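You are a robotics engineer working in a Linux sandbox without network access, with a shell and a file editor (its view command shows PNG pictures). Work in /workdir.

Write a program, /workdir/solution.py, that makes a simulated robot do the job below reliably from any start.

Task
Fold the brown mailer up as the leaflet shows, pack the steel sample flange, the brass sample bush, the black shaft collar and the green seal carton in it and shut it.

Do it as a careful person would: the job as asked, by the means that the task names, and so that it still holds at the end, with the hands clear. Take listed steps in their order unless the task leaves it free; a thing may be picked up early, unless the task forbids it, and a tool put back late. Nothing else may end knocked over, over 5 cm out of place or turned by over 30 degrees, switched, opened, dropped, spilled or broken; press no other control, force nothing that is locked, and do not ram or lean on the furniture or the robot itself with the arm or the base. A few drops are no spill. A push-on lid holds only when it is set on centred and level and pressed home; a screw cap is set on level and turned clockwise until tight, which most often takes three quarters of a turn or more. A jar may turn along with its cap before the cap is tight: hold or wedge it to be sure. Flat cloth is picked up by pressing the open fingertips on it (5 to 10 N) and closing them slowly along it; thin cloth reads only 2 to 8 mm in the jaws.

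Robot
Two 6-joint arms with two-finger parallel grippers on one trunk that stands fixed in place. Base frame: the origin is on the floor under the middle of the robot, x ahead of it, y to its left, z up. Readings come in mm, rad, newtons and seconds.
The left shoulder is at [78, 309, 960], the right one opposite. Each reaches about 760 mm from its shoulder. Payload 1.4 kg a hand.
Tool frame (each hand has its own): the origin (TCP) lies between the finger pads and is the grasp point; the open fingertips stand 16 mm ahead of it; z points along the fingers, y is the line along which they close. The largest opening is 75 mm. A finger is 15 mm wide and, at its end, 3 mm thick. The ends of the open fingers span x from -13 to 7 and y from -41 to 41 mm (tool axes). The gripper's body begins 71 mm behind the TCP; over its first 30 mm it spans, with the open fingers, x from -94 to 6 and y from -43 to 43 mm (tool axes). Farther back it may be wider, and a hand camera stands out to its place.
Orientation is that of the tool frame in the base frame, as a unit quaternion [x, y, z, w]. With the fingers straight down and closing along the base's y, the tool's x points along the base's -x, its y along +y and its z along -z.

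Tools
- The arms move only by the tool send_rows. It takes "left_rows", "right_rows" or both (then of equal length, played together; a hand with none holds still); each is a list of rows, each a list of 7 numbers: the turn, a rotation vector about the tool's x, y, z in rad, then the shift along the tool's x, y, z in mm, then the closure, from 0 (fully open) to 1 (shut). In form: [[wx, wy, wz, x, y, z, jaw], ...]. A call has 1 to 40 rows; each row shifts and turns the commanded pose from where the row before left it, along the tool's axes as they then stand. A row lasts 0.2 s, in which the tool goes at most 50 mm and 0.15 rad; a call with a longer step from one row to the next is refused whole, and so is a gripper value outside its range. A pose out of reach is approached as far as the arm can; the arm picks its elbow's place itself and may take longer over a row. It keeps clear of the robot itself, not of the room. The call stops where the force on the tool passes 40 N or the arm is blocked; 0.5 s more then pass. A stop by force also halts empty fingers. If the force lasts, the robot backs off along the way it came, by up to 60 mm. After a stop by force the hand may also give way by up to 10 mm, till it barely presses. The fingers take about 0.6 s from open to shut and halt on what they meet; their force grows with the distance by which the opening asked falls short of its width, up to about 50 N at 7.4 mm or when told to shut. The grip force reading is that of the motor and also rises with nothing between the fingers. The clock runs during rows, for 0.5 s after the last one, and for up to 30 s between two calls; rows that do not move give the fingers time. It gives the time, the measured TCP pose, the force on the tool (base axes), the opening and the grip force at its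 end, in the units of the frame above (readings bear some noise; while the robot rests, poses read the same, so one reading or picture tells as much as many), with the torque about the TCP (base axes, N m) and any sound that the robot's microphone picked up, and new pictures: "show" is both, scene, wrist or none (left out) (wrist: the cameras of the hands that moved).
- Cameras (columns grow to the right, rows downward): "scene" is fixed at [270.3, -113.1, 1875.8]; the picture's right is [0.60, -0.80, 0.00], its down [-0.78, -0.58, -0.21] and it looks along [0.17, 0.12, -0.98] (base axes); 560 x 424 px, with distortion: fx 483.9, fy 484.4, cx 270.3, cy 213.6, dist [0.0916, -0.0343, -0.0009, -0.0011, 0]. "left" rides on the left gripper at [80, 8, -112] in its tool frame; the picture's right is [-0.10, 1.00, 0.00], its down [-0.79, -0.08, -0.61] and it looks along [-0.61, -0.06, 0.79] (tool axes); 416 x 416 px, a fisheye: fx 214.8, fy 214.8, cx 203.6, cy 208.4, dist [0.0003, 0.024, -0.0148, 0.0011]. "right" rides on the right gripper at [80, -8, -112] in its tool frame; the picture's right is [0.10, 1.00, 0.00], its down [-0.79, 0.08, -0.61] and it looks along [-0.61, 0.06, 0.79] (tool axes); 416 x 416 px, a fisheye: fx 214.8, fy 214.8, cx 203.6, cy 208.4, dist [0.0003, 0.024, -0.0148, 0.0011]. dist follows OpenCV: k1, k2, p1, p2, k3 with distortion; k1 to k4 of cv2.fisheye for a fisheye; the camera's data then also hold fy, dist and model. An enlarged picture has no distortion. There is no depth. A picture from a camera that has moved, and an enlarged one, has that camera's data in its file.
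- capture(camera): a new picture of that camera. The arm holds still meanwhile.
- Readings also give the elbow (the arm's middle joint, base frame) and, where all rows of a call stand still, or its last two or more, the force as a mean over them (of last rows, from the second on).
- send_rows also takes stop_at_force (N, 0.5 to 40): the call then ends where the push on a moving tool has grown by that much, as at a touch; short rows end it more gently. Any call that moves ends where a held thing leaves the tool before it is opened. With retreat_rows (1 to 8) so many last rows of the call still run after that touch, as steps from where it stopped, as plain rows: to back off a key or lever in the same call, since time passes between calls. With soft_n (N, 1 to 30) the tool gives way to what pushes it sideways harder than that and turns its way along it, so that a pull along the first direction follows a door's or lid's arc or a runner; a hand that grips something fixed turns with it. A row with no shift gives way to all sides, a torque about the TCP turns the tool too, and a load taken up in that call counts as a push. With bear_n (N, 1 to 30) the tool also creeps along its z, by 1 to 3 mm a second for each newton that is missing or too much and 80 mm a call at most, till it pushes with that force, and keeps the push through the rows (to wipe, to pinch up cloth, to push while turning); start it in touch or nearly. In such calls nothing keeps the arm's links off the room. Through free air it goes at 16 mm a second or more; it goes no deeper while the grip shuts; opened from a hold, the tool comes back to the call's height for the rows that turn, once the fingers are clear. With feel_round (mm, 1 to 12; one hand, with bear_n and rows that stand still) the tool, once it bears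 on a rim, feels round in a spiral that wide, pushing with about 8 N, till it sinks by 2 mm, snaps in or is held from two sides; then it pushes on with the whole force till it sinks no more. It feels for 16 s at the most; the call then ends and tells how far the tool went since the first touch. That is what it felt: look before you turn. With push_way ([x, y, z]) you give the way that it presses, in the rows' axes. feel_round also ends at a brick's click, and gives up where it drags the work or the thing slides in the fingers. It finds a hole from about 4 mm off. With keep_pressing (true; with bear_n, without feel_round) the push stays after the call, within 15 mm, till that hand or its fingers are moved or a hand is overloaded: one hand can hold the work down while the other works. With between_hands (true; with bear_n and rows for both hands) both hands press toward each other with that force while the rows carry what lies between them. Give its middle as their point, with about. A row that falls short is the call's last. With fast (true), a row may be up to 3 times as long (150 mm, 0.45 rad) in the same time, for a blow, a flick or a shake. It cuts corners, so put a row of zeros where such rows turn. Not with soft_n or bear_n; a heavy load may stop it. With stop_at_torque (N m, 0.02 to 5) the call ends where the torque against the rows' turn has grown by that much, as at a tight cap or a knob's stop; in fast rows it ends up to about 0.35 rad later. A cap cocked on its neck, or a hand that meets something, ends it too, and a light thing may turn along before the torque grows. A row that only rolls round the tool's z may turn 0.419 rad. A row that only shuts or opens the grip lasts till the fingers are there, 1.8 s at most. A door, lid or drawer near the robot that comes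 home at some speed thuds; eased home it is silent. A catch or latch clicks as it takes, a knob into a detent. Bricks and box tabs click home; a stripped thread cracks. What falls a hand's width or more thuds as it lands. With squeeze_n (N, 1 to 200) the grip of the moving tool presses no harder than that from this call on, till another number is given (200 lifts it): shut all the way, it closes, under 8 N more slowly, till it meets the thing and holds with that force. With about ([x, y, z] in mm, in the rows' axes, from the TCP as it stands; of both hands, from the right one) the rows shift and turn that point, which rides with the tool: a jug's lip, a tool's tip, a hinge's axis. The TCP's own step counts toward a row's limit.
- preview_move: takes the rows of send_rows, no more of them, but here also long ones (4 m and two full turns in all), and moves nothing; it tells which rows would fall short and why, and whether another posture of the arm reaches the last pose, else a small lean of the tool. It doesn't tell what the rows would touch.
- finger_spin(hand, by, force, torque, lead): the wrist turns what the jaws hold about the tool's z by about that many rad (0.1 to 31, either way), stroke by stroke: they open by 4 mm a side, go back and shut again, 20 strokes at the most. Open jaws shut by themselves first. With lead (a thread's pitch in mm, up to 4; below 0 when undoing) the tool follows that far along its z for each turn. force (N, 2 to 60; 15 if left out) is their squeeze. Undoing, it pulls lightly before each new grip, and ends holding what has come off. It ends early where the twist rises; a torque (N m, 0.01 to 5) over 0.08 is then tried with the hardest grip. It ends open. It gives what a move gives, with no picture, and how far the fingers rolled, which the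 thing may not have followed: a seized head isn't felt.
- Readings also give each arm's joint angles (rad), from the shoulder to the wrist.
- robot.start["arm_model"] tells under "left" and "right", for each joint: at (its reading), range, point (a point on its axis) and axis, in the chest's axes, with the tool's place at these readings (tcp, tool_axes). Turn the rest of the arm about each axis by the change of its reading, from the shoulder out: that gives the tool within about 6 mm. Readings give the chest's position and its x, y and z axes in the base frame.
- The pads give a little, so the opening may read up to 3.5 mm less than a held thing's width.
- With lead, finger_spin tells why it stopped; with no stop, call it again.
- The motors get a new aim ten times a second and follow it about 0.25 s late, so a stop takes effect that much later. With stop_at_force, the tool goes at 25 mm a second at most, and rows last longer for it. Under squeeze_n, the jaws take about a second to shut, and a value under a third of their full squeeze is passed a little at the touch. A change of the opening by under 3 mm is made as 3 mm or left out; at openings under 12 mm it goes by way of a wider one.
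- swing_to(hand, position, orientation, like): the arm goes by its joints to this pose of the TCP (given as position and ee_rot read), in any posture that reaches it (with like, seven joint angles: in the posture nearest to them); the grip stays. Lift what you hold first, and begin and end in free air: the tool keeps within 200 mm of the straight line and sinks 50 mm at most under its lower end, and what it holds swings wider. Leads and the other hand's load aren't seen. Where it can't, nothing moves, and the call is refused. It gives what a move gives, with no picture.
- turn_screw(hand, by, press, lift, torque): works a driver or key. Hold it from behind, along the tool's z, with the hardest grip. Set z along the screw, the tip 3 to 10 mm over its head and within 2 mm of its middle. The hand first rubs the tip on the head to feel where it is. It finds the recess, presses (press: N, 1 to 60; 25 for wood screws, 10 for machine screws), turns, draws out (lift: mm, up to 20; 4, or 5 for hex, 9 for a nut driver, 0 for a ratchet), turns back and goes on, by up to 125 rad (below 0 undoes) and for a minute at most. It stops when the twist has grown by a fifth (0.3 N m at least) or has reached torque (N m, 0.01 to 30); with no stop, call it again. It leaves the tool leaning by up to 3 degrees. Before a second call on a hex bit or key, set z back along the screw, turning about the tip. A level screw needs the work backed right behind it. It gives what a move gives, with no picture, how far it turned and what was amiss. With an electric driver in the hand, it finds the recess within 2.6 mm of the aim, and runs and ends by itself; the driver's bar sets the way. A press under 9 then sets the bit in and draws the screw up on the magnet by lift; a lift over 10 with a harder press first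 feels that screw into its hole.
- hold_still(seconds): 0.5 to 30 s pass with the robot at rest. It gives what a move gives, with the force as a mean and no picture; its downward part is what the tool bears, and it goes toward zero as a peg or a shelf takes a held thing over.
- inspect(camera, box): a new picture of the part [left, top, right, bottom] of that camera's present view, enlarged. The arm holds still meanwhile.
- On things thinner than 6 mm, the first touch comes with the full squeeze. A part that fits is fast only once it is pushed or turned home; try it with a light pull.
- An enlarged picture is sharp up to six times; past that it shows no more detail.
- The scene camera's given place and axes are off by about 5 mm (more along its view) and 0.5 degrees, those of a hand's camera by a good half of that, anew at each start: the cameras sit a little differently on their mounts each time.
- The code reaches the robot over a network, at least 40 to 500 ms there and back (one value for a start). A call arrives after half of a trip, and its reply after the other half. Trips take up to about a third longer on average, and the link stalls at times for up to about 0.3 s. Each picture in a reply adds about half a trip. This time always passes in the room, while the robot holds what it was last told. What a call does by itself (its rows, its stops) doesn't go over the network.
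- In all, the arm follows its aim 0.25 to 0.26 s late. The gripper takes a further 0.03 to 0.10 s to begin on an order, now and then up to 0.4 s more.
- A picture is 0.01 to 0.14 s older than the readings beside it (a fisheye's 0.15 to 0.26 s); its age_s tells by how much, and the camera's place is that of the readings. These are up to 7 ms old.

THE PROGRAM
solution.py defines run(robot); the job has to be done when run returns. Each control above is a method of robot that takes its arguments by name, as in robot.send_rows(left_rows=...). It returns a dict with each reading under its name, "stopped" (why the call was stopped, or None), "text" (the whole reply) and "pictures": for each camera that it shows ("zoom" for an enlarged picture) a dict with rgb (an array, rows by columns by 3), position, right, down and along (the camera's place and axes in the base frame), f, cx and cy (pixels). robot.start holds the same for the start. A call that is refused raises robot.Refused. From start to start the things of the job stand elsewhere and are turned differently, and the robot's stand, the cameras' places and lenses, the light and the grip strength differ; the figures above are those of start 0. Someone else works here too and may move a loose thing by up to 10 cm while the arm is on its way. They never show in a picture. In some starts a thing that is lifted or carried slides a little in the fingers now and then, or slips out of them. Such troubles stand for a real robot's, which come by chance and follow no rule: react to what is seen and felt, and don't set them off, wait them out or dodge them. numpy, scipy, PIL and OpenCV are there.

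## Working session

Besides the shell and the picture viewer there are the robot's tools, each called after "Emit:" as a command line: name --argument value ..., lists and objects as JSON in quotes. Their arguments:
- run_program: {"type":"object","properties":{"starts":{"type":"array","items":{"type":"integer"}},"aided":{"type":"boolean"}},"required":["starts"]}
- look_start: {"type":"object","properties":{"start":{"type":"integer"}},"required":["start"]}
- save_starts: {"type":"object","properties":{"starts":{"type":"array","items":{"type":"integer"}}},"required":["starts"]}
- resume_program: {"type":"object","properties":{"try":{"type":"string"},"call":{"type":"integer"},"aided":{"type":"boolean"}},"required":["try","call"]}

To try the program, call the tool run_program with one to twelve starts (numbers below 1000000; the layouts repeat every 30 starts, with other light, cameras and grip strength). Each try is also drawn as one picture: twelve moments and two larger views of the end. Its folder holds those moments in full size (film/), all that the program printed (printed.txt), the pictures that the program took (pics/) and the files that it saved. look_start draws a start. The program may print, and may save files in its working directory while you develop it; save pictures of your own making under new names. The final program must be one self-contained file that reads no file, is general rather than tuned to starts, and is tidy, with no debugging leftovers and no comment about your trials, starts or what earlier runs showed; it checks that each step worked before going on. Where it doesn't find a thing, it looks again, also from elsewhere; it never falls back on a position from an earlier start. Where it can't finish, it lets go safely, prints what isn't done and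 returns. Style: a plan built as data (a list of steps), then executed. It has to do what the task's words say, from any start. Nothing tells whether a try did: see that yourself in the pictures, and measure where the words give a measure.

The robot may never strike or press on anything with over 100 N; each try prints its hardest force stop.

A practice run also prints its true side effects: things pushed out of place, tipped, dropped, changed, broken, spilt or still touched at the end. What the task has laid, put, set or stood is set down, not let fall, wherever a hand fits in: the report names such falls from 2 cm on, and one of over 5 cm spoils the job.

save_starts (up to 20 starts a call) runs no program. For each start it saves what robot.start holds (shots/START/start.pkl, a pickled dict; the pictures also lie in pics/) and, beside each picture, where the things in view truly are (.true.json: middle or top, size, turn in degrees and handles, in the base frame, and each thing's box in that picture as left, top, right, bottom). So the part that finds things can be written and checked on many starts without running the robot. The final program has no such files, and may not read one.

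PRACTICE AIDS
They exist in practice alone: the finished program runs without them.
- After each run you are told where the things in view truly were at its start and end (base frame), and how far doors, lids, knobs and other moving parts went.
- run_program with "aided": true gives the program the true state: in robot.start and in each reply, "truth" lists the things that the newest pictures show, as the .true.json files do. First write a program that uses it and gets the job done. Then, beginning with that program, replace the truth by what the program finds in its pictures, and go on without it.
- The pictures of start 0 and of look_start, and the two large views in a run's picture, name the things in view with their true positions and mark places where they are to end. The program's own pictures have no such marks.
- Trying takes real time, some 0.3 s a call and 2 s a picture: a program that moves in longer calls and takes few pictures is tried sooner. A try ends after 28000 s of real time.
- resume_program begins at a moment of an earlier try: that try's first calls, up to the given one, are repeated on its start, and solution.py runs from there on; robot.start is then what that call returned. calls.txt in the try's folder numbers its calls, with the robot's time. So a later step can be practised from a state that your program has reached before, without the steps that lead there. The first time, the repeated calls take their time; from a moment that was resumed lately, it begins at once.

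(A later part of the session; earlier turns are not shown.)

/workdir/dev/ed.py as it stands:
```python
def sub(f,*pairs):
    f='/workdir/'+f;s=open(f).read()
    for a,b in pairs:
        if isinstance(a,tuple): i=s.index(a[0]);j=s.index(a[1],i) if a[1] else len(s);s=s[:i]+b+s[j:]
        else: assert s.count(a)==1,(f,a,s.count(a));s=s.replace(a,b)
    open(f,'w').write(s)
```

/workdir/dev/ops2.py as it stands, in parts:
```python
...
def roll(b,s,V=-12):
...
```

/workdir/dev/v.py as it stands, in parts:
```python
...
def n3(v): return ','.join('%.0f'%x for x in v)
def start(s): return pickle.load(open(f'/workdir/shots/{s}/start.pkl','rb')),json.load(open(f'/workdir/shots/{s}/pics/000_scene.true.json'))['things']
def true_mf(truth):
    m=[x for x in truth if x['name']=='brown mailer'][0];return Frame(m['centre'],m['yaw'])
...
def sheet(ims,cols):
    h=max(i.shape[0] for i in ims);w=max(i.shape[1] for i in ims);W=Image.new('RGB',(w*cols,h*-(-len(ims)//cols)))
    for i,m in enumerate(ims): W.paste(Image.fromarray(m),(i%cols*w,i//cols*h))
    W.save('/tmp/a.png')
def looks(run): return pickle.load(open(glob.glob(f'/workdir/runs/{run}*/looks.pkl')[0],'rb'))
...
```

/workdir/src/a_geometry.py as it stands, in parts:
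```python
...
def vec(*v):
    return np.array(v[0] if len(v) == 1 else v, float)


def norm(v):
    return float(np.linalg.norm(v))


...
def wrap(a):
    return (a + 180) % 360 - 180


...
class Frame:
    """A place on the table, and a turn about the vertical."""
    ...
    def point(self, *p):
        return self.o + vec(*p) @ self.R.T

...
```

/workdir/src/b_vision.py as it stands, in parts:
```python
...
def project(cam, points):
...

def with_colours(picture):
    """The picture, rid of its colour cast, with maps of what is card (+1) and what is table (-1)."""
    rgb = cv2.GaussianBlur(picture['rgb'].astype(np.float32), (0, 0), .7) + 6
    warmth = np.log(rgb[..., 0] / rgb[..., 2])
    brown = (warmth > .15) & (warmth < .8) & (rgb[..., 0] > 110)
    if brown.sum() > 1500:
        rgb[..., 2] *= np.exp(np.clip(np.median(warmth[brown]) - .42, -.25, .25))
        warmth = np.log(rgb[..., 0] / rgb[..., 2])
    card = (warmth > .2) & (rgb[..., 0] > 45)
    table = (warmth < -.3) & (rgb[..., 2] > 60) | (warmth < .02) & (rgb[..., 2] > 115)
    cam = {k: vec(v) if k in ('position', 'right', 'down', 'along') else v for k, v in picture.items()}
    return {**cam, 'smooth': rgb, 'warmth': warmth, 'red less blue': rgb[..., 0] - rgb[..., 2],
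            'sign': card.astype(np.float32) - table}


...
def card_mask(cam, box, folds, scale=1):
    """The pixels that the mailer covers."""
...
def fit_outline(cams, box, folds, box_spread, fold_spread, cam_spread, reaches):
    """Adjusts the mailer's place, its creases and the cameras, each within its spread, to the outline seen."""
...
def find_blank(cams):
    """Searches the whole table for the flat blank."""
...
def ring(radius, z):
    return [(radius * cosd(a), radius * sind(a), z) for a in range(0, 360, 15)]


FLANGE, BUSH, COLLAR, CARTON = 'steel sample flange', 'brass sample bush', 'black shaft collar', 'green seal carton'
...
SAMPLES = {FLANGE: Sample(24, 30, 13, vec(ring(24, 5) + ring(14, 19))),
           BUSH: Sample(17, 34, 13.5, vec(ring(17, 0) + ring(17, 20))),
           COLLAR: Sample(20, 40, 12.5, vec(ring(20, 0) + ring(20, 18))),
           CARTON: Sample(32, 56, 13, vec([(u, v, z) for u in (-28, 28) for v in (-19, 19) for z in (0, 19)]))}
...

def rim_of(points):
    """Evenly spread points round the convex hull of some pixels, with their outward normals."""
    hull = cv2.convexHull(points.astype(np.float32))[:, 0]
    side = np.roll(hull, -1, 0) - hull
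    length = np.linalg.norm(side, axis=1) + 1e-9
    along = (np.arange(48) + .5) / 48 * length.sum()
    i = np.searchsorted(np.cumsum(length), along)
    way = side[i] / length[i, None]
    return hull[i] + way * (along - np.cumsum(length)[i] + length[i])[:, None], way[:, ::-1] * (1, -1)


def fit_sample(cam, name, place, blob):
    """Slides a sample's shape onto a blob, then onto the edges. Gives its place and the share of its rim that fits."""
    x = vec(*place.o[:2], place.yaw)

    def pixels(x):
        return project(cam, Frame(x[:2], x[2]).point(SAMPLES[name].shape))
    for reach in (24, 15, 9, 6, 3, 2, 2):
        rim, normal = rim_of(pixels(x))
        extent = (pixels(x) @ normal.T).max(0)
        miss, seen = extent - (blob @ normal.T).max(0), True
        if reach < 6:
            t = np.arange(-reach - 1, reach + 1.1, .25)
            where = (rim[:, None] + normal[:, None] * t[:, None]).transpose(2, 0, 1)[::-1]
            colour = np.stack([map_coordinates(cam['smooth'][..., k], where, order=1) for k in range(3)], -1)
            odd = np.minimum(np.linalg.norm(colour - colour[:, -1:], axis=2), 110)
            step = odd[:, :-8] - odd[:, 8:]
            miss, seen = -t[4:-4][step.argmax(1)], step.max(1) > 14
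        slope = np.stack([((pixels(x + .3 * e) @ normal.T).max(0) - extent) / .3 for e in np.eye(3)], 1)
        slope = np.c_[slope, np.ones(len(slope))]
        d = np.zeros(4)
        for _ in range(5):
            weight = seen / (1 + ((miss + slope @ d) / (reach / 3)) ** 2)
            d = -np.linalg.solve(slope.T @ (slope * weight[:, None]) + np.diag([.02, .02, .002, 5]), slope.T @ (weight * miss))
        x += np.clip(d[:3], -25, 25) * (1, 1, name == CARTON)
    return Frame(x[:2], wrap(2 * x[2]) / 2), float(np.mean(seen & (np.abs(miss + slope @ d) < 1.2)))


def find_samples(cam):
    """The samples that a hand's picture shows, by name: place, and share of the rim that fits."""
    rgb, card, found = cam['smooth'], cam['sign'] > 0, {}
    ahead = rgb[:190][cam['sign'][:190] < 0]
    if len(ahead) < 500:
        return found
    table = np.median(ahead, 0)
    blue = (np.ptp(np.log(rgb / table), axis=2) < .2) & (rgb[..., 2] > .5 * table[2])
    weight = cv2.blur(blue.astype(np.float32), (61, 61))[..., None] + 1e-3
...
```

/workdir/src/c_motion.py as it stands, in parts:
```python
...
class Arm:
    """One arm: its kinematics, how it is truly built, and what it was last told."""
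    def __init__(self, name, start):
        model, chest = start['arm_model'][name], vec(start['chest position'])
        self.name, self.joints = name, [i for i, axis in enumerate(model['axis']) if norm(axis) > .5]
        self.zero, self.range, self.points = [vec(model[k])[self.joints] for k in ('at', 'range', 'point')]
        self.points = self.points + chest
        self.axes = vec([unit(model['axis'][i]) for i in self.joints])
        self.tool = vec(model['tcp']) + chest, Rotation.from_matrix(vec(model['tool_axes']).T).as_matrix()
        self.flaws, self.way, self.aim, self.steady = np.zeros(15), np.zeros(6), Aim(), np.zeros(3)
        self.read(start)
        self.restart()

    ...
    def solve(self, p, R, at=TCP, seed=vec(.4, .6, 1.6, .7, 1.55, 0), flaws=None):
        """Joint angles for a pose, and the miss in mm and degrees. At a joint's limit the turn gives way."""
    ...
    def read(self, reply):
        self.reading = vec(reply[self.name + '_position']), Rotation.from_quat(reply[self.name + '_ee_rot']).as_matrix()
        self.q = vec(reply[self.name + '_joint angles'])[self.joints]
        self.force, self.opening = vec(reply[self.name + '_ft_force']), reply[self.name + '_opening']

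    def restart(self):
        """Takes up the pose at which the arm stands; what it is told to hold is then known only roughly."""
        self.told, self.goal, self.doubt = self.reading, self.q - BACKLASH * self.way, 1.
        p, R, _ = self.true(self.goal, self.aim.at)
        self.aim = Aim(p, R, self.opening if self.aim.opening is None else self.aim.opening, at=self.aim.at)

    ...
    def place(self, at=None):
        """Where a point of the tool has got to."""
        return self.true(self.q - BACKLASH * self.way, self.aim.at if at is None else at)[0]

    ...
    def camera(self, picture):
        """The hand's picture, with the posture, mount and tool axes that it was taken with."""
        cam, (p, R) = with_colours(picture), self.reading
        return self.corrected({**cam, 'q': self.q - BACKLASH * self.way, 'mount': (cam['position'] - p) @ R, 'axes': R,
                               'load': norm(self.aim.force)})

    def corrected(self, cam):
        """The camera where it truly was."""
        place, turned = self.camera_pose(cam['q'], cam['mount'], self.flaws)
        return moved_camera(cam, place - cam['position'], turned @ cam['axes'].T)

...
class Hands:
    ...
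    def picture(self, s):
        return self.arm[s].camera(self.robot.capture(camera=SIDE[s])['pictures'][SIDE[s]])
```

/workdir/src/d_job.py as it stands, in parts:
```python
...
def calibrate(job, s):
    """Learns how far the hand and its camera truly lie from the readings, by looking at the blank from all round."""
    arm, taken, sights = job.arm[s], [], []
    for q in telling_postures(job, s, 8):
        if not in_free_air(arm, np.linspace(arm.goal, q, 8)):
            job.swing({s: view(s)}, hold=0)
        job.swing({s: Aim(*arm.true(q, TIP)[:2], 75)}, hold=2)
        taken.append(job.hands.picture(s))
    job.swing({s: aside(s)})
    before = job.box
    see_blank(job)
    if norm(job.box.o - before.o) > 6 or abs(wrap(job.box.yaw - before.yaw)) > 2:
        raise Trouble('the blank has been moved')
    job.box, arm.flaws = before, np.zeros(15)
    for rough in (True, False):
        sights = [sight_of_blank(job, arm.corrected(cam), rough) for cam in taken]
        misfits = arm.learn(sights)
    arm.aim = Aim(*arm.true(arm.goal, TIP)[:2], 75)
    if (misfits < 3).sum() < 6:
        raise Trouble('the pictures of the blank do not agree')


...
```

View /tmp/a.png

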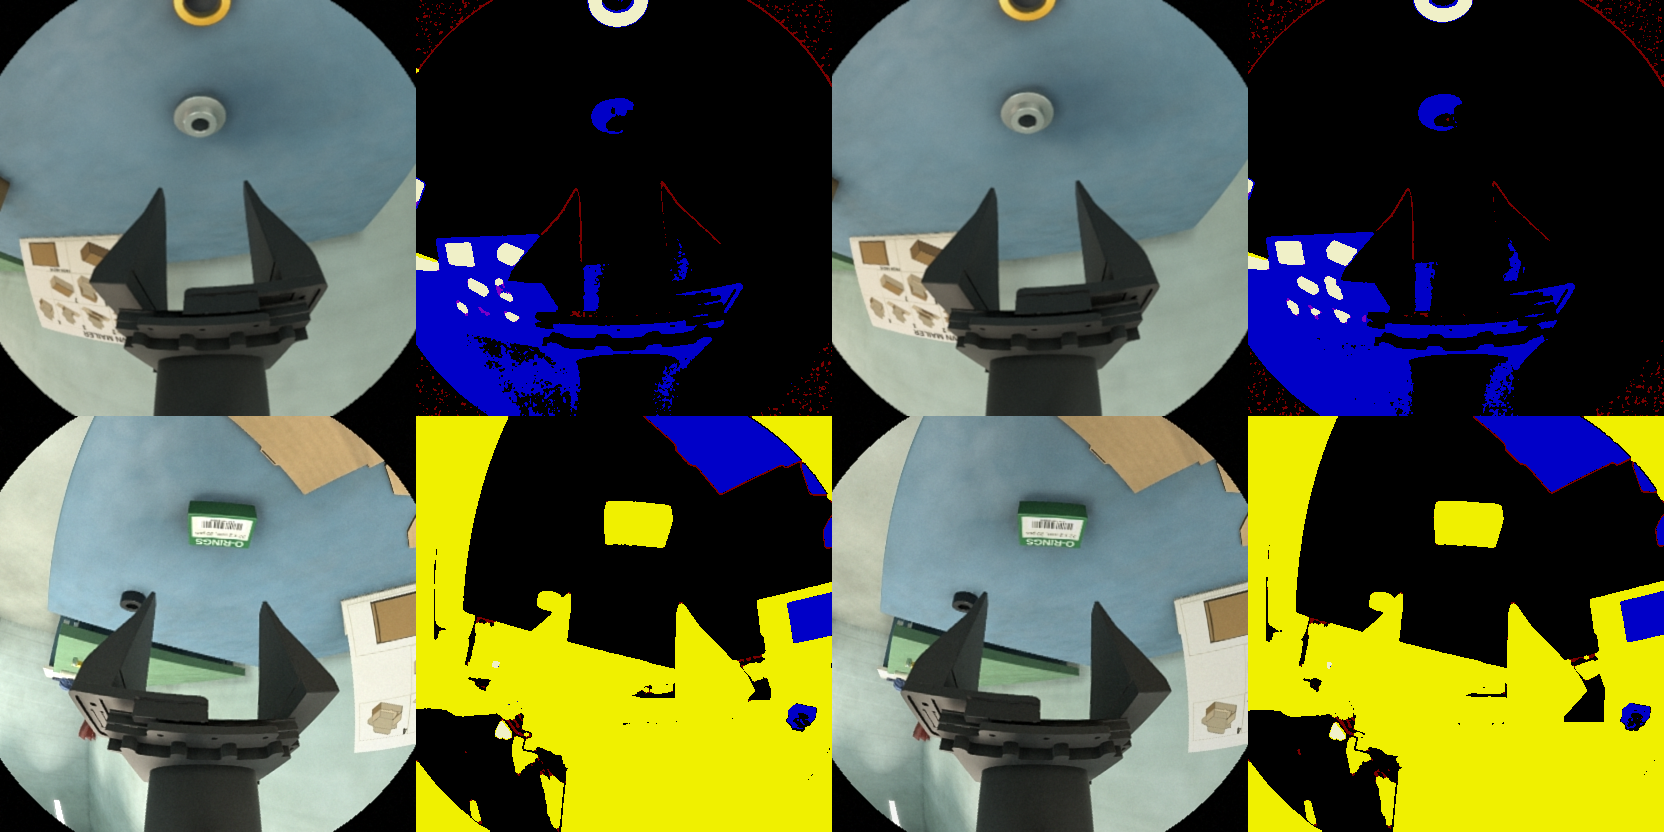

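```bash
cd /workdir && cat > dev/ds.py <<'E'
# builds /tmp/ds.pkl: hand pictures of past runs with corrected cameras and the samples' true places (calibrated frame)
exec(open('/workdir/dev/v.py').read())
import os
def load(f):
    j=json.load(open(f[:-4]+'.json'));j['rgb']=np.array(Image.open(f).convert('RGB'));return {k:vec(v) if k in('position','right','down','along') else v for k,v in j.items()}
out=[]
for d in sorted(sum([glob.glob('/workdir/runs/%s*'%r) for r in sys.argv[1:]],[])):
    if not os.path.exists(d+'/looks.pkl'): continue
    S=[pickle.loads(v) for k,v in sorted(pickle.load(open(d+'/states.pkl','rb')).items())];L=pickle.load(open(d+'/looks.pkl','rb'))
    A={}
    for s,x in S[-1][0].items(): a=A[s]=Arm.__new__(Arm);a.__dict__.update(x)
    W0=Frame(*S[-1][7],0);T={}
    for st in S:
        for n,x in st[8].items(): T.setdefault(n,set()).add(tuple(np.round(W0.point(*x['centre'][:2],0)[:2]).tolist()))
    lk={tuple(c['rgb'][100:103,200].ravel()) for l in L for c in l[1]};cnt={1:0,-1:0}
    for f in sorted(glob.glob(d+'/pics/*t.png')):
        if '/000_' in f: continue
        s=1 if 'right' in f else -1;c0=L[0][1][s<0];cam=load(f);cnt[s]+=1
        M=np.column_stack([c0[k] for k in('right','down','along')]);tool=c0['axes'].T@M
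        R=np.column_stack([cam[k] for k in('right','down','along')])@tool.T;R=Rotation.from_matrix(R).as_matrix();p=cam['position']-R@c0['mount']
        q=A[s].solve(p,R,flaws=np.zeros(15))[0]
        cam=A[s].corrected({**cam,'q':q,'mount':c0['mount'],'axes':R})
        out.append(dict(run=d.split('/')[-1],f=f.split('/')[-1][:-4],s=s,kind='cal' if cnt[s]<=8 else 'look' if tuple(cam['rgb'][100:103,200].ravel()) in lk else 'find',cam=cam,T=T))
pickle.dump(out,open('/tmp/ds.pkl','wb'));print(len(out))
E
python3 dev/ds.py 056 057 059 060; ls runs | tail -30 | tr '\n' ' '; python3 - <<'E'
exec(open('/workdir/dev/v.py').read())
DS=pickle.load(open('/tmp/ds.pkl','rb'))
import itertools
for (run,s),g in itertools.groupby(sorted(DS,key=lambda d:(d['run'],d['s'])),key=lambda d:(d['run'],d['s'])):
    g=list(g);o={}
    for d in g:
        rgb=cv2.GaussianBlur(d['cam']['rgb'].astype(np.float32),(0,0),.7)+6;w=np.log(rgb[...,0]/rgb[...,2]);gr=np.log(rgb[...,0]/rgb[...,1])
        br=(w>.15)&(w<.8)&(rgb[...,0]>110);tb=(w<-.2)&(rgb[...,2]>80);tb[190:]=0
        o.setdefault(d['kind'],[]).append((np.median(w[br]) if br.sum()>1500 else np.nan,np.median(w[tb]),np.median(gr[br]) if br.sum()>1500 else np.nan,np.median(gr[tb])))
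    print(run,s,*['%s n%d card %.2f..%.2f tab %.2f..%.2f rg %.2f %.2f|'%(k,len(v),np.nanmin(vec(v)[:,0]),np.nanmax(vec(v)[:,0]),np.nanmin(vec(v)[:,1]),np.nanmax(vec(v)[:,1]),np.nanmedian(vec(v)[:,2]),np.nanmedian(vec(v)[:,3])) for k,v in o.items() if k!='look'])
E
```

```text
1996
055_start14 056_start0 056_start11 056_start18 056_start24 056_start27 056_start5 057_start0 057_start11 057_start18 057_start24 057_start27 057_start5 058_start5 059_start0 059_start11 059_start18 059_start24 059_start27 059_start5 060_start1 060_start11 060_start18 060_start2 060_start24 060_start3 060_start4 060_start6 061_start18 062_start18 057_start0 -1 cal n8 card 0.33..0.35 tab -0.46..-0.39 rg 0.08 -0.30| find n15 card 0.33..0.34 tab -0.44..-0.42 rg 0.08 -0.30|
057_start0 1 cal n8 card 0.18..0.20 tab -0.59..-0.28 rg -0.01 -0.35| find n7 card 0.18..0.19 tab -0.60..-0.28 rg -0.01 -0.39|
057_start11 -1 cal n8 card 0.25..0.26 tab -0.54..-0.49 rg 0.04 -0.35| find n20 card 0.25..0.26 tab -0.57..-0.53 rg 0.04 -0.38|
057_start11 1 cal n8 card 0.24..0.24 tab -0.56..-0.50 rg 0.03 -0.35| find n7 card 0.24..0.25 tab -0.57..-0.52 rg 0.03 -0.35|
057_start18 -1 cal n8 card 0.37..0.39 tab -0.42..-0.39 rg 0.11 -0.29| find n21 card 0.37..0.38 tab -0.42..-0.40 rg 0.11 -0.30|
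057_start18 1 cal n8 card 0.29..0.31 tab -0.51..-0.45 rg 0.06 -0.34| find n9 card 0.29..0.31 tab -0.51..-0.47 rg 0.06 -0.34|
057_start24 -1 cal n8 card 0.34..0.34 tab -0.48..-0.42 rg 0.08 -0.32| find n10 card 0.34..0.35 tab -0.49..-0.46 rg 0.09 -0.33|
057_start24 1 cal n8 card 0.44..0.47 tab -0.35..-0.32 rg 0.16 -0.23| find n9 card 0.44..0.45 tab -0.37..-0.33 rg 0.16 -0.24|
057_start27 -1 cal n8 card 0.28..0.30 tab -0.51..-0.40 rg 0.06 -0.34| find n11 card 0.28..0.30 tab -0.52..-0.50 rg 0.06 -0.34|
057_start27 1 cal n8 card 0.35..0.37 tab -0.44..-0.40 rg 0.09 -0.30| find n10 card 0.35..0.40 tab -0.43..-0.42 rg 0.09 -0.30|
057_start5 -1 cal n8 card 0.44..0.47 tab -0.37..-0.32 rg 0.13 -0.27| find n13 card 0.45..0.46 tab -0.38..-0.33 rg 0.13 -0.29|
057_start5 1 cal n8 card 0.38..0.39 tab -0.43..-0.35 rg 0.10 -0.28| find n8 card 0.38..0.38 tab -0.42..-0.39 rg 0.10 -0.28|
059_start0 -1 cal n8 card 0.33..0.35 tab -0.46..-0.38 rg 0.08 -0.30| find n16 card 0.33..0.37 tab -0.44..-0.42 rg 0.08 -0.30|
059_start0 1 cal n8 card 0.18..0.20 tab -0.59..-0.29 rg -0.01 -0.35| find n11 card 0.17..0.19 tab -0.60..-0.28 rg -0.01 -0.39|
059_start11 -1 cal n8 card 0.25..0.26 tab -0.54..-0.49 rg 0.04 -0.35| find n8 card 0.25..0.26 tab -0.57..-0.53 rg 0.04 -0.37|
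059_start11 1 cal n8 card 0.24..0.24 tab -0.56..-0.50 rg 0.03 -0.35| find n7 card 0.23..0.25 tab -0.57..-0.53 rg 0.03 -0.35|
059_start18 -1 cal n8 card 0.37..0.39 tab -0.42..-0.39 rg 0.11 -0.29| find n18 card 0.37..0.40 tab -0.43..-0.40 rg 0.11 -0.30|
059_start18 1 cal n8 card 0.29..0.31 tab -0.52..-0.45 rg 0.06 -0.34| find n19 card 0.28..0.33 tab -0.52..-0.47 rg 0.05 -0.33|
059_start24 -1 cal n8 card 0.34..0.34 tab -0.48..-0.42 rg 0.09 -0.31| find n10 card 0.34..0.34 tab -0.49..-0.46 rg 0.08 -0.33|
059_start24 1 cal n8 card 0.44..0.47 tab -0.36..-0.31 rg 0.16 -0.23| find n8 card 0.44..0.45 tab -0.37..-0.33 rg 0.15 -0.24|
059_start27 -1 cal n8 card 0.28..0.30 tab -0.51..-0.40 rg 0.06 -0.34| find n15 card 0.28..0.31 tab -0.52..-0.50 rg 0.06 -0.35|
059_start27 1 cal n8 card 0.35..0.37 tab -0.44..-0.40 rg 0.08 -0.30| find n12 card 0.35..0.48 tab -0.44..-0.42 rg 0.09 -0.30|
059_start5 -1 cal n8 card 0.44..0.46 tab -0.37..-0.32 rg 0.13 -0.27| find n13 card 0.39..0.46 tab -0.38..-0.33 rg 0.12 -0.29|
059_start5 1 cal n8 card 0.38..0.39 tab -0.43..-0.36 rg 0.10 -0.28| find n12 card 0.31..0.38 tab -0.42..-0.39 rg 0.10 -0.28|
060_start1 -1 cal n8 card 0.36..0.38 tab -0.43..-0.33 rg 0.11 -0.28| find n11 card 0.36..0.41 tab -0.45..-0.40 rg 0.10 -0.29|
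060_start1 1 cal n8 card 0.30..0.32 tab -0.46..-0.42 rg 0.08 -0.29| find n20 card 0.29..0.32 tab -0.47..-0.44 rg 0.08 -0.29|
060_start11 -1 cal n8 card 0.25..0.26 tab -0.54..-0.49 rg 0.04 -0.35| find n12 card 0.25..0.31 tab -0.57..-0.53 rg 0.04 -0.38|
060_start11 1 cal n8 card 0.24..0.24 tab -0.56..-0.50 rg 0.03 -0.35| find n13 card 0.23..0.27 tab -0.57..-0.53 rg 0.03 -0.36|
060_start18 -1 cal n8 card 0.37..0.39 tab -0.42..-0.39 rg 0.11 -0.29| find n14 card 0.37..0.38 tab -0.42..-0.40 rg 0.11 -0.30|
060_start18 1 cal n8 card 0.29..0.31 tab -0.52..-0.45 rg 0.06 -0.34| find n7 card 0.29..0.31 tab -0.50..-0.49 rg 0.06 -0.33|
060_start2 -1 cal n8 card 0.42..0.46 tab -0.38..-0.30 rg 0.15 -0.25| find n14 card 0.40..0.45 tab -0.38..-0.36 rg 0.14 -0.25|
060_start2 1 cal n8 card 0.31..0.33 tab -0.46..-0.38 rg 0.07 -0.31| find n12 card 0.28..0.32 tab -0.49..-0.45 rg 0.07 -0.32|
060_start24 -1 cal n8 card 0.34..0.34 tab -0.48..-0.42 rg 0.09 -0.32| find n14 card 0.32..0.35 tab -0.49..-0.46 rg 0.08 -0.33|
060_start24 1 cal n8 card 0.44..0.47 tab -0.35..-0.32 rg 0.16 -0.23| find n14 card 0.41..0.45 tab -0.37..-0.33 rg 0.15 -0.24|
060_start3 -1 cal n8 card 0.54..0.55 tab -0.27..-0.22 rg 0.19 -0.19| find n46 card 0.22..0.55 tab -0.28..-0.23 rg 0.12 -0.22|
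060_start3 1 cal n8 card 0.48..0.50 tab -0.33..-0.26 rg 0.16 -0.23| find n18 card 0.48..0.50 tab -0.29..-0.26 rg 0.15 -0.21|
060_start4 -1 cal n8 card 0.33..0.34 tab -0.46..-0.41 rg 0.09 -0.30| find n11 card 0.33..0.34 tab -0.46..-0.43 rg 0.09 -0.30|
060_start4 1 cal n8 card 0.26..0.27 tab -0.51..-0.45 rg 0.05 -0.32| find n8 card 0.26..0.26 tab -0.51..-0.49 rg 0.05 -0.33|
060_start6 -1 cal n8 card 0.32..0.33 tab -0.48..-0.43 rg 0.11 -0.29| find n13 card 0.32..0.39 tab -0.52..-0.48 rg 0.11 -0.32|
060_start6 1 cal n8 card 0.43..0.46 tab -0.38..-0.30 rg 0.17 -0.22| find n12 card 0.39..0.44 tab -0.36..-0.31 rg 0.17 -0.21|
```

```bash
cd /workdir && python3 - <<'E'
exec(open('dev/ed.py').read())
sub('src/b_vision.py',(('def with_colours(picture):',"    card = (warmth > .2)"),'''def blurred(picture):
    return cv2.GaussianBlur(picture['rgb'].astype(np.float32), (0, 0), .7) + 6


def colour_gains(picture):
    """Gains that undo a camera's colour cast, from a picture that shows both the card and the far bluer table."""
    rgb = blurred(picture)
    bright = rgb[rgb.max(2) > 110]
    warmth = np.log(bright[:, 0] / bright[:, 2])
    level = max(np.arange(-.1, .8, .02), key=lambda w: np.mean(abs(warmth - w) < .06) * np.mean(abs(warmth - w + .79) < .08))
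    card = bright[abs(warmth - level) < .06]
    return np.exp((.11, 0, -.31)) / np.median(card / card[:, [1]], 0) if len(card) else np.ones(3)


def with_colours(picture, gains=None):
    """The picture, rid of its colour cast, with maps of what is card (+1) and what is table (-1)."""
    gains = colour_gains(picture) if gains is None else gains
    rgb = blurred(picture) * gains.astype(np.float32)
    warmth = np.log(rgb[..., 0] / rgb[..., 2])
'''),("'smooth': rgb, 'warmth': warmth, 'red less blue'","'gains': gains, 'smooth': rgb, 'red less blue'"))
sub('src/c_motion.py',("        self.read(start)\n        self.restart()","        self.gains = None\n        self.read(start)\n        self.restart()"),("with_colours(picture), self.reading","with_colours(picture, self.gains), self.reading"))
sub('src/d_job.py',("    job.box, arm.flaws = before, np.zeros(15)\n","    job.box, arm.flaws, arm.gains = before, np.zeros(15), np.median([cam['gains'] for cam in taken], 0)\n"))
E
cat > /tmp/f2.py <<'E'
exec(open('/workdir/dev/v.py').read())
DS=pickle.load(open('/tmp/ds.pkl','rb'));G={}
for d in DS:
    if d['kind']=='cal': G.setdefault((d['run'],d['s']),[]).append(colour_gains(d['cam']))
print('spread',max(np.ptp(np.log(v),axis=0).max() for v in G.values()))
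G={k:np.median(v,0) for k,v in G.items()};pickle.dump(G,open('/tmp/G.pkl','wb'))
for s in range(30):
    st,tr=start(s);p=st['pictures']['scene'];cam=with_colours(p);T=true_mf(tr);m=cv2.erode(card_mask(cam,T,{}),np.ones((7,7)))>0
    b=find_blank([cam]);f=fit_outline([cam],b,{},(20,5),{},(2,.3),(9,5,3))
    print(s,(np.log(cam['gains'])*100).round(),'card %.2f'%np.median(np.log(cam['smooth'][m][:,0]/cam['smooth'][m][:,2])),n3((f.box.o-T.o)[:2]),f.edges,end=' | ' if s%3<2 else '\n')
E
python3 /tmp/f2.py
```

```text
spread 0.028572124689813825
0 [ 3.  0. -6.] card 0.42 0,7 514 | 1 [ 3.  0. -4.] card 0.42 2,-9 393 | 2 [ 2.  0. -4.] card 0.41 -10,-12 308
3 [-5.  0.  4.] card 0.40 -16,-0 330 | 4 [ 3.  0. -7.] card 0.42 6,-0 506 | 5 [-0.  0.  2.] card 0.40 -4,6 314
6 [-9.  0. -4.] card 0.42 8,-10 413 | 7 [-2.  0. -3.] card 0.41 -1,-7 377 | 8 [ 0.  0. -0.] card 0.42 3,-6 230
9 [ 2.  0. -2.] card 0.41 11,16 339 | 10 [ 1.  0. -1.] card 0.42 -17,-4 300 | 11 [ 1.  0. -7.] card 0.42 -13,-1 376
12 [ 1.  0. -3.] card 0.41 -18,4 382 | 13 [ 3.  0. -7.] card 0.40 1,-7 397 | 14 [-2.  0. -2.] card 0.42 -16,-1 379
15 [1. 0. 0.] card 0.41 -8,4 361 | 16 [ 2.  0. -2.] card 0.41 -2,11 256 | 17 [ 2.  0. -5.] card 0.39 -4,6 319
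18 [ 3.  0. -5.] card 0.41 -20,-12 238 | 19 [-1.  0. -3.] card 0.42 12,-10 368 | 20 [-0.  0. -0.] card 0.42 -8,15 352
21 [  8.   0. -14.] card 0.42 -6,10 357 | 22 [-0.  0. -3.] card 0.42 9,7 392 | 23 [-0.  0.  2.] card 0.42 -7,-4 422
24 [ 9.  0. -8.] card 0.42 -21,7 382 | 25 [ 4.  0. -5.] card 0.42 -6,-0 503 | 26 [-0.  0.  0.] card 0.42 -8,2 373
27 [ 3.  0. -2.] card 0.40 3,-17 228 | 28 [ 1.  0. -4.] card 0.42 -4,3 366 | 29 [-0.  0. -8.] card 0.42 -5,7 409
```

```bash
cd /workdir && cat > dev/fs.py <<'E'
# score distribution of find_samples on /tmp/ds.pkl
exec(open('/workdir/dev/v.py').read())
from multiprocessing import Pool
DS=pickle.load(open('/tmp/ds.pkl','rb'));G=pickle.load(open('/tmp/G.pkl','rb'))
src=open('/workdir/src/b_vision.py').read();exec(re.sub(r'\(None, \.\d+\)','(None, .2)',src[src.index('def find_samples'):]))
def one(i):
    d=DS[i];cam=with_colours(d['cam'],G[d['run'],d['s']]);r=find_samples(cam);o=[]
    for n,(pl,f) in r.items():
        e=min([norm(pl.o[:2]-vec(t)) for t in d['T'].get(n,[])],default=999);o.append((i,n,f,e,norm(pl.o-cam['position']),pl.o[:2]))
    return o
I=[i for i,d in enumerate(DS) if d['kind']=='find' and d['run'][:3] in('059','060')]
R=sum(Pool(2).map(one,I),[]);pickle.dump(R,open('/tmp/R.pkl','wb'))
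for n in SAMPLES:
    for nm,sel in(('near',lambda r:r[4]<260 and r[3]<14),('far',lambda r:r[4]>=260 and r[3]<14),('false',lambda r:r[3]>=14)):
        v=[r for r in R if r[1]==n and sel(r)]
        if v: print(n,nm,len(v),(np.percentile([r[2] for r in v],[0,3,10,50,90,97,100])*100).round(),'err',np.percentile([r[3] for r in v],[50,90]))
    print('   low true',*['%s/%s %.2f;'%(DS[r[0]]['run'][1:].replace('_start','_'),DS[r[0]]['f'],r[2]) for r in sorted(R,key=lambda r:r[2]) if r[1]==n and r[3]<14 and r[2]<.72][:14])
    print('   high false',*['%s/%s %.2f e%.0f;'%(DS[r[0]]['run'][1:].replace('_start','_'),DS[r[0]]['f'],r[2],r[3]) for r in sorted(R,key=lambda r:-r[2]) if r[1]==n and r[3]>=14 and r[2]>.5][:10])
E
time python3 dev/fs.py
```

```text
steel sample flange near 41 [ 85.  86.  90.  94.  98. 100. 100.] err [4.1 6.1]
steel sample flange far 74 [ 58.  68.  79.  98. 100. 100. 100.] err [5.1 9.2]
steel sample flange false 19 [21. 22. 23. 35. 79. 88. 88.] err [245.8 423.6]
   low true 59_0/079_left 0.58; 59_18/092_left 0.58; 59_18/112_left 0.67;
   high false 60_4/064_left 0.88 e15; 60_4/066_left 0.88 e15; 59_27/153_right 0.77 e344; 59_27/169_right 0.75 e341; 59_27/161_right 0.62 e339;
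brass sample bush near 49 [ 44.  46.  48. 100. 100. 100. 100.] err [3.8 8.9]
brass sample bush far 78 [ 81.  92.  96. 100. 100. 100. 100.] err [ 4.9 10.5]
brass sample bush false 4 [ 83.  85.  88. 100. 100. 100. 100.] err [15.5 15.9]
   low true 60_3/416_left 0.44; 60_3/410_left 0.46; 60_3/438_left 0.46; 60_3/405_left 0.48; 60_3/442_left 0.48; 60_3/459_left 0.48; 60_3/464_left 0.48; 60_3/468_left 0.48; 60_3/485_left 0.48; 60_3/489_left 0.48; 60_3/494_left 0.48; 60_3/420_left 0.50; 60_3/433_left 0.50; 60_3/446_left 0.50;
   high false 60_11/383_left 1.00 e16; 60_11/412_left 1.00 e15; 60_6/080_left 1.00 e16; 60_6/082_left 0.83 e15;
black shaft collar near 19 [ 94.  96. 100. 100. 100. 100. 100.] err [ 4.9 10.6]
black shaft collar far 49 [ 71. 100. 100. 100. 100. 100. 100.] err [5.6 8.5]
black shaft collar false 80 [ 21.  21.  21.  23.  35.  45. 100.] err [284.5 629.7]
   low true 59_18/537_right 0.71;
   high false 60_3/057_right 1.00 e15; 60_3/059_right 1.00 e15;
green seal carton near 28 [52. 57. 60. 74. 87. 92. 96.] err [ 6.4 10.2]
green seal carton far 64 [50. 56. 62. 83. 95. 98. 98.] err [7.  9.3]
green seal carton false 7 [50. 50. 51. 58. 73. 82. 85.] err [16.6 20.4]
   low true 59_18/053_right 0.50; 60_1/081_right 0.52; 60_18/053_right 0.52; 59_18/055_right 0.56; 59_18/488_right 0.56; 59_18/533_right 0.56; 60_1/088_right 0.58; 60_3/087_right 0.58; 59_18/508_right 0.60; 59_5/059_right 0.60; 60_24/506_right 0.60; 60_3/082_right 0.60; 60_3/105_right 0.60; 59_0/478_right 0.67;
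   high false 60_24/480_right 0.85 e15; 59_5/443_right 0.65 e15; 60_1/083_right 0.65 e17; 60_1/061_right 0.58 e18; 60_1/056_right 0.56 e16; 60_1/454_right 0.52 e23;
real	0m18.904s
user	0m30.983s
sys	0m3.367s
```

```bash
cd /workdir && cat > /tmp/f3.py <<'E'
exec(open('/workdir/dev/v.py').read())
DS=pickle.load(open('/tmp/ds.pkl','rb'));G=pickle.load(open('/tmp/G.pkl','rb'));R=pickle.load(open('/tmp/R.pkl','rb'))
src=open('/workdir/src/b_vision.py').read();exec(re.sub(r'\(None, \.\d+\)','(None, .2)',src[src.index('def find_samples'):]))
print([x for x in start(3)[1] if x['name'] in SAMPLES])
ims=[]
for r in sorted([r for r in R if r[1]==CARTON],key=lambda r:r[2])[:12]:
    d=DS[r[0]];cam=with_colours(d['cam'],G[d['run'],d['s']]);pl,f=find_samples(cam)[CARTON];px=project(cam,pl.point(SAMPLES[CARTON].shape));c=px.mean(0).round().astype(int);h=int(np.ptp(px,axis=0).max()*.7)+3;S=300/(2*h)
    im=cv2.resize(np.pad(cam['rgb'],((60,60),(60,60),(0,0)))[c[1]-h+60:c[1]+h+60,c[0]-h+60:c[0]+h+60],(300,300),interpolation=cv2.INTER_CUBIC)
    for p in rim_of(px)[0]: cv2.circle(im,tuple(np.round((p-c+h+.5)*S-.5).astype(int).tolist()),1,(255,0,0),-1)
    cv2.putText(im,'%s %s %.2f d%.0f'%(d['run'][-2:],d['f'][:3],f,r[4]),(3,15),0,.5,(255,255,0));ims.append(im)
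sheet(ims,4)
E
python3 /tmp/f3.py
```

```text
[{'name': 'steel sample flange', 'centre': [505.0, 419.0, 729.0], 'size': [48.0, 48.0, 19.0], 'yaw': 58.0, 'tilt': 0, 'foot_top_z': [720.0, 739.0]}, {'name': 'brass sample bush', 'centre': [330.0, 317.0, 730.0], 'size': [34.0, 34.0, 20.0], 'yaw': 64.0, 'tilt': 0, 'foot_top_z': [720.0, 740.0]}, {'name': 'black shaft collar', 'centre': [581.0, -182.0, 729.0], 'size': [40.0, 40.0, 18.0], 'yaw': 97.0, 'tilt': 0, 'foot_top_z': [720.0, 738.0], 'box': [419, 256, 440, 275]}, {'name': 'green seal carton', 'centre': [406.0, -259.0, 729.0], 'size': [56.0, 38.0, 19.0], 'yaw': -142.0, 'tilt': 0, 'foot_top_z': [720.0, 739.0], 'box': [410, 336, 420, 366]}]
```

View /tmp/a.png

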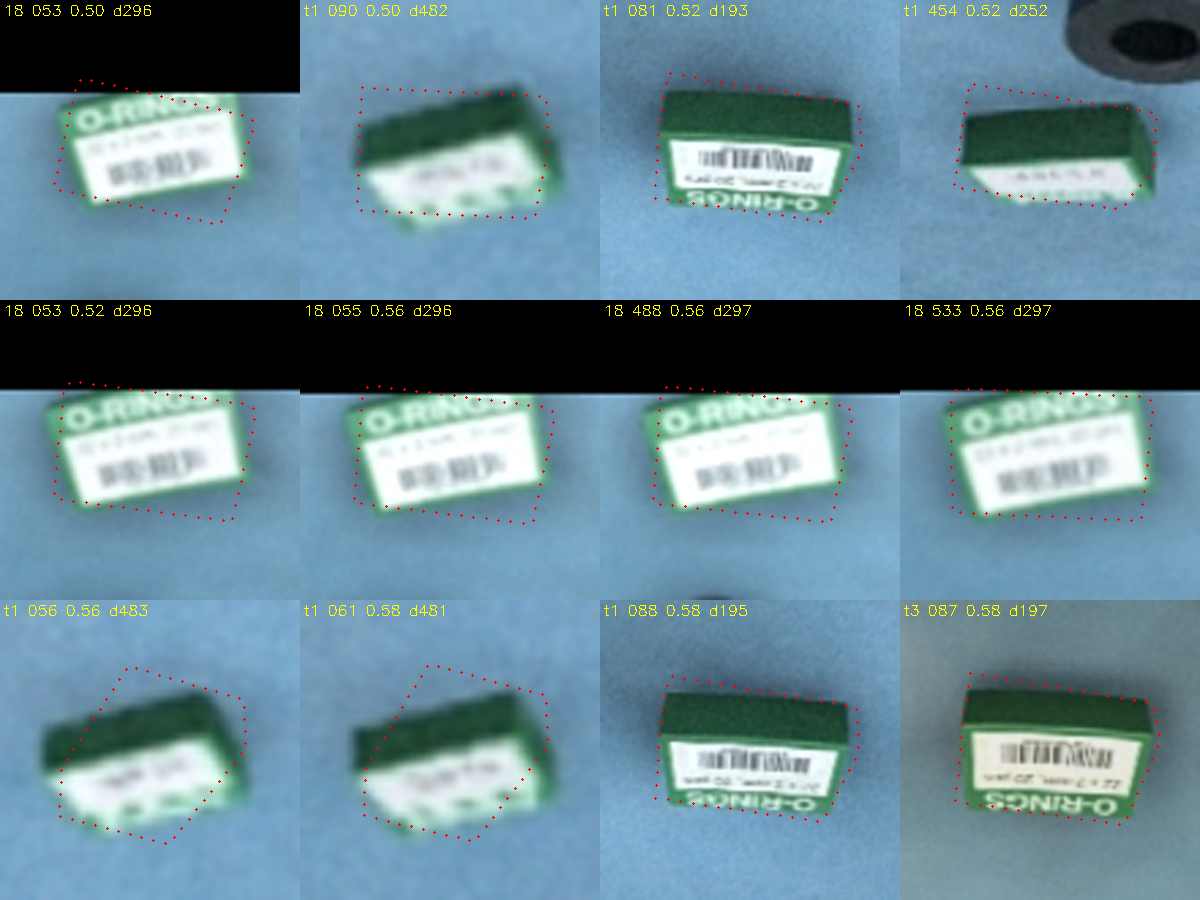

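```bash
cd /workdir && python3 - <<'E'
exec(open('dev/ed.py').read())
sub('src/b_vision.py',(('def rim_of(points):','def find_samples(cam):'),'''def rim_of(points):
    """Evenly spread places round the convex hull of some pixels, as weights of those pixels, and the outward normals."""
    corners = np.eye(len(points))[cv2.convexHull(points.astype(np.float32), returnPoints=False)[:, 0]]
    sides = np.roll(corners, -1, 0) - corners
    length = np.linalg.norm(sides @ points, axis=1) + 1e-9
    along = (np.arange(48) + .5) / 48 * length.sum()
    i = np.searchsorted(np.cumsum(length), along)
    way = sides[i] / length[i, None]
    return corners[i] + way * (along - np.cumsum(length)[i] + length[i])[:, None], (way @ points)[:, ::-1] * (1, -1)


def colour_steps(cam, pixel, normal, reach):
    """How far along each normal a thing's colour gives way to its ground's, and whether it clearly does."""
    t = np.arange(-reach - 1, reach + 1.1, .25)
    where = (pixel[:, None] + normal[:, None] * t[:, None]).transpose(2, 0, 1)[::-1]
    colour = np.stack([map_coordinates(cam['smooth'][..., k], where, order=1) for k in range(3)], -1)
    odd = np.minimum(np.linalg.norm(colour - colour[:, -1:], axis=2), 110)
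    step = odd[:, :-8] - odd[:, 8:]
    return t[4:-4][step.argmax(1)], step.max(1) > 14


def fit_sample(cam, name, place, blob):
    """Slides a sample's shape onto a blob, then onto the edges. Gives its place and the share of its rim that fits."""
    x = vec(*place.o[:2], place.yaw)

    def pixels(x):
        return project(cam, Frame(x[:2], x[2]).point(SAMPLES[name].shape))
    for reach in (24, 15, 9, 6, 3, 2, 2):
        here = pixels(x)
        if reach < 6:
            rim, normal = rim_of(here)
            ahead, seen = colour_steps(cam, rim @ here, normal, reach)
        else:
            normal = vec(ring(1, 0))[:, :2]
            rim = np.eye(len(here))[(here @ normal.T).argmax(0)]
            ahead, seen = (blob @ normal.T).max(0) - (here @ normal.T).max(0), True
        slope = np.stack([(rim @ (pixels(x + .3 * e) - here) * normal).sum(1) / .3 for e in np.eye(3)], 1)
        slope, d = np.c_[slope, np.ones(len(slope))], np.zeros(4)
        for _ in range(5):
            weight = seen / (1 + ((ahead - slope @ d) / (reach / 3)) ** 2)
            d = np.linalg.solve(slope.T @ (slope * weight[:, None]) + np.diag([.02, .02, .002, 5]), slope.T @ (weight * ahead))
        x += np.clip(d[:3], -25, 25) * (1, 1, name == CARTON)
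    return Frame(x[:2], wrap(2 * x[2]) / 2), float(np.mean(seen & (np.abs(ahead - slope @ d) < 1.2)))


'''))
E
sed -i 's/for p in rim_of(px)\[0\]:/for p in rim_of(px)[0]@px:/' /tmp/f3.py; python3 dev/fs.py | cut -c1-330; python3 /tmp/f3.py >/dev/null
```

```text
steel sample flange near 41 [ 85.  86.  92.  96.  98. 100. 100.] err [4.1 6.1]
steel sample flange far 74 [ 54.  68.  78.  98. 100. 100. 100.] err [5.1 9.1]
steel sample flange false 28 [21. 21. 21. 27. 47. 88. 88.] err [239.1 509.2]
   low true 59_0/079_left 0.54; 59_18/092_left 0.56; 59_18/112_left 0.67;
   high false 60_4/064_left 0.88 e15; 60_4/066_left 0.88 e15;
brass sample bush near 49 [ 42.  45.  48. 100. 100. 100. 100.] err [3.9 8.9]
brass sample bush far 78 [ 81.  94.  96. 100. 100. 100. 100.] err [ 4.9 10.5]
brass sample bush false 4 [ 83.  85.  88.  99. 100. 100. 100.] err [15.4 15.8]
   low true 60_3/416_left 0.42; 60_3/438_left 0.44; 60_3/410_left 0.46; 60_3/459_left 0.46; 60_3/405_left 0.48; 60_3/420_left 0.48; 60_3/442_left 0.48; 60_3/464_left 0.48; 60_3/468_left 0.48; 60_3/485_left 0.48; 60_3/489_left 0.48; 60_3/494_left 0.48; 60_3/433_left 0.50; 60_3/446_left 0.50;
   high false 60_11/383_left 1.00 e16; 60_11/412_left 1.00 e15; 60_6/080_left 0.98 e16; 60_6/082_left 0.83 e15;
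black shaft collar near 19 [ 94.  97. 100. 100. 100. 100. 100.] err [ 4.9 10.5]
black shaft collar far 49 [ 69. 100. 100. 100. 100. 100. 100.] err [5.6 8.5]
black shaft collar false 140 [ 21.  21.  21.  23.  35.  39. 100.] err [301.6 628.5]
   low true 59_18/537_right 0.69;
   high false 60_3/057_right 1.00 e15; 60_3/059_right 1.00 e15;
green seal carton near 28 [ 73.  76.  81.  95. 100. 100. 100.] err [5.4 9.5]
green seal carton far 66 [56. 58. 61. 92. 98. 98. 98.] err [7.  9.1]
green seal carton false 5 [85. 86. 88. 94. 97. 98. 98.] err [16.  18.1]
   low true 59_18/488_right 0.56; 59_18/053_right 0.58; 59_18/055_right 0.58; 60_18/053_right 0.58; 59_18/508_right 0.60; 59_18/533_right 0.60; 60_18/055_right 0.60; 59_18/470_right 0.62;
   high false 60_1/454_right 0.98 e19; 60_1/061_right 0.96 e15; 60_1/083_right 0.94 e16; 60_1/056_right 0.92 e15; 60_1/090_right 0.85 e17;
```

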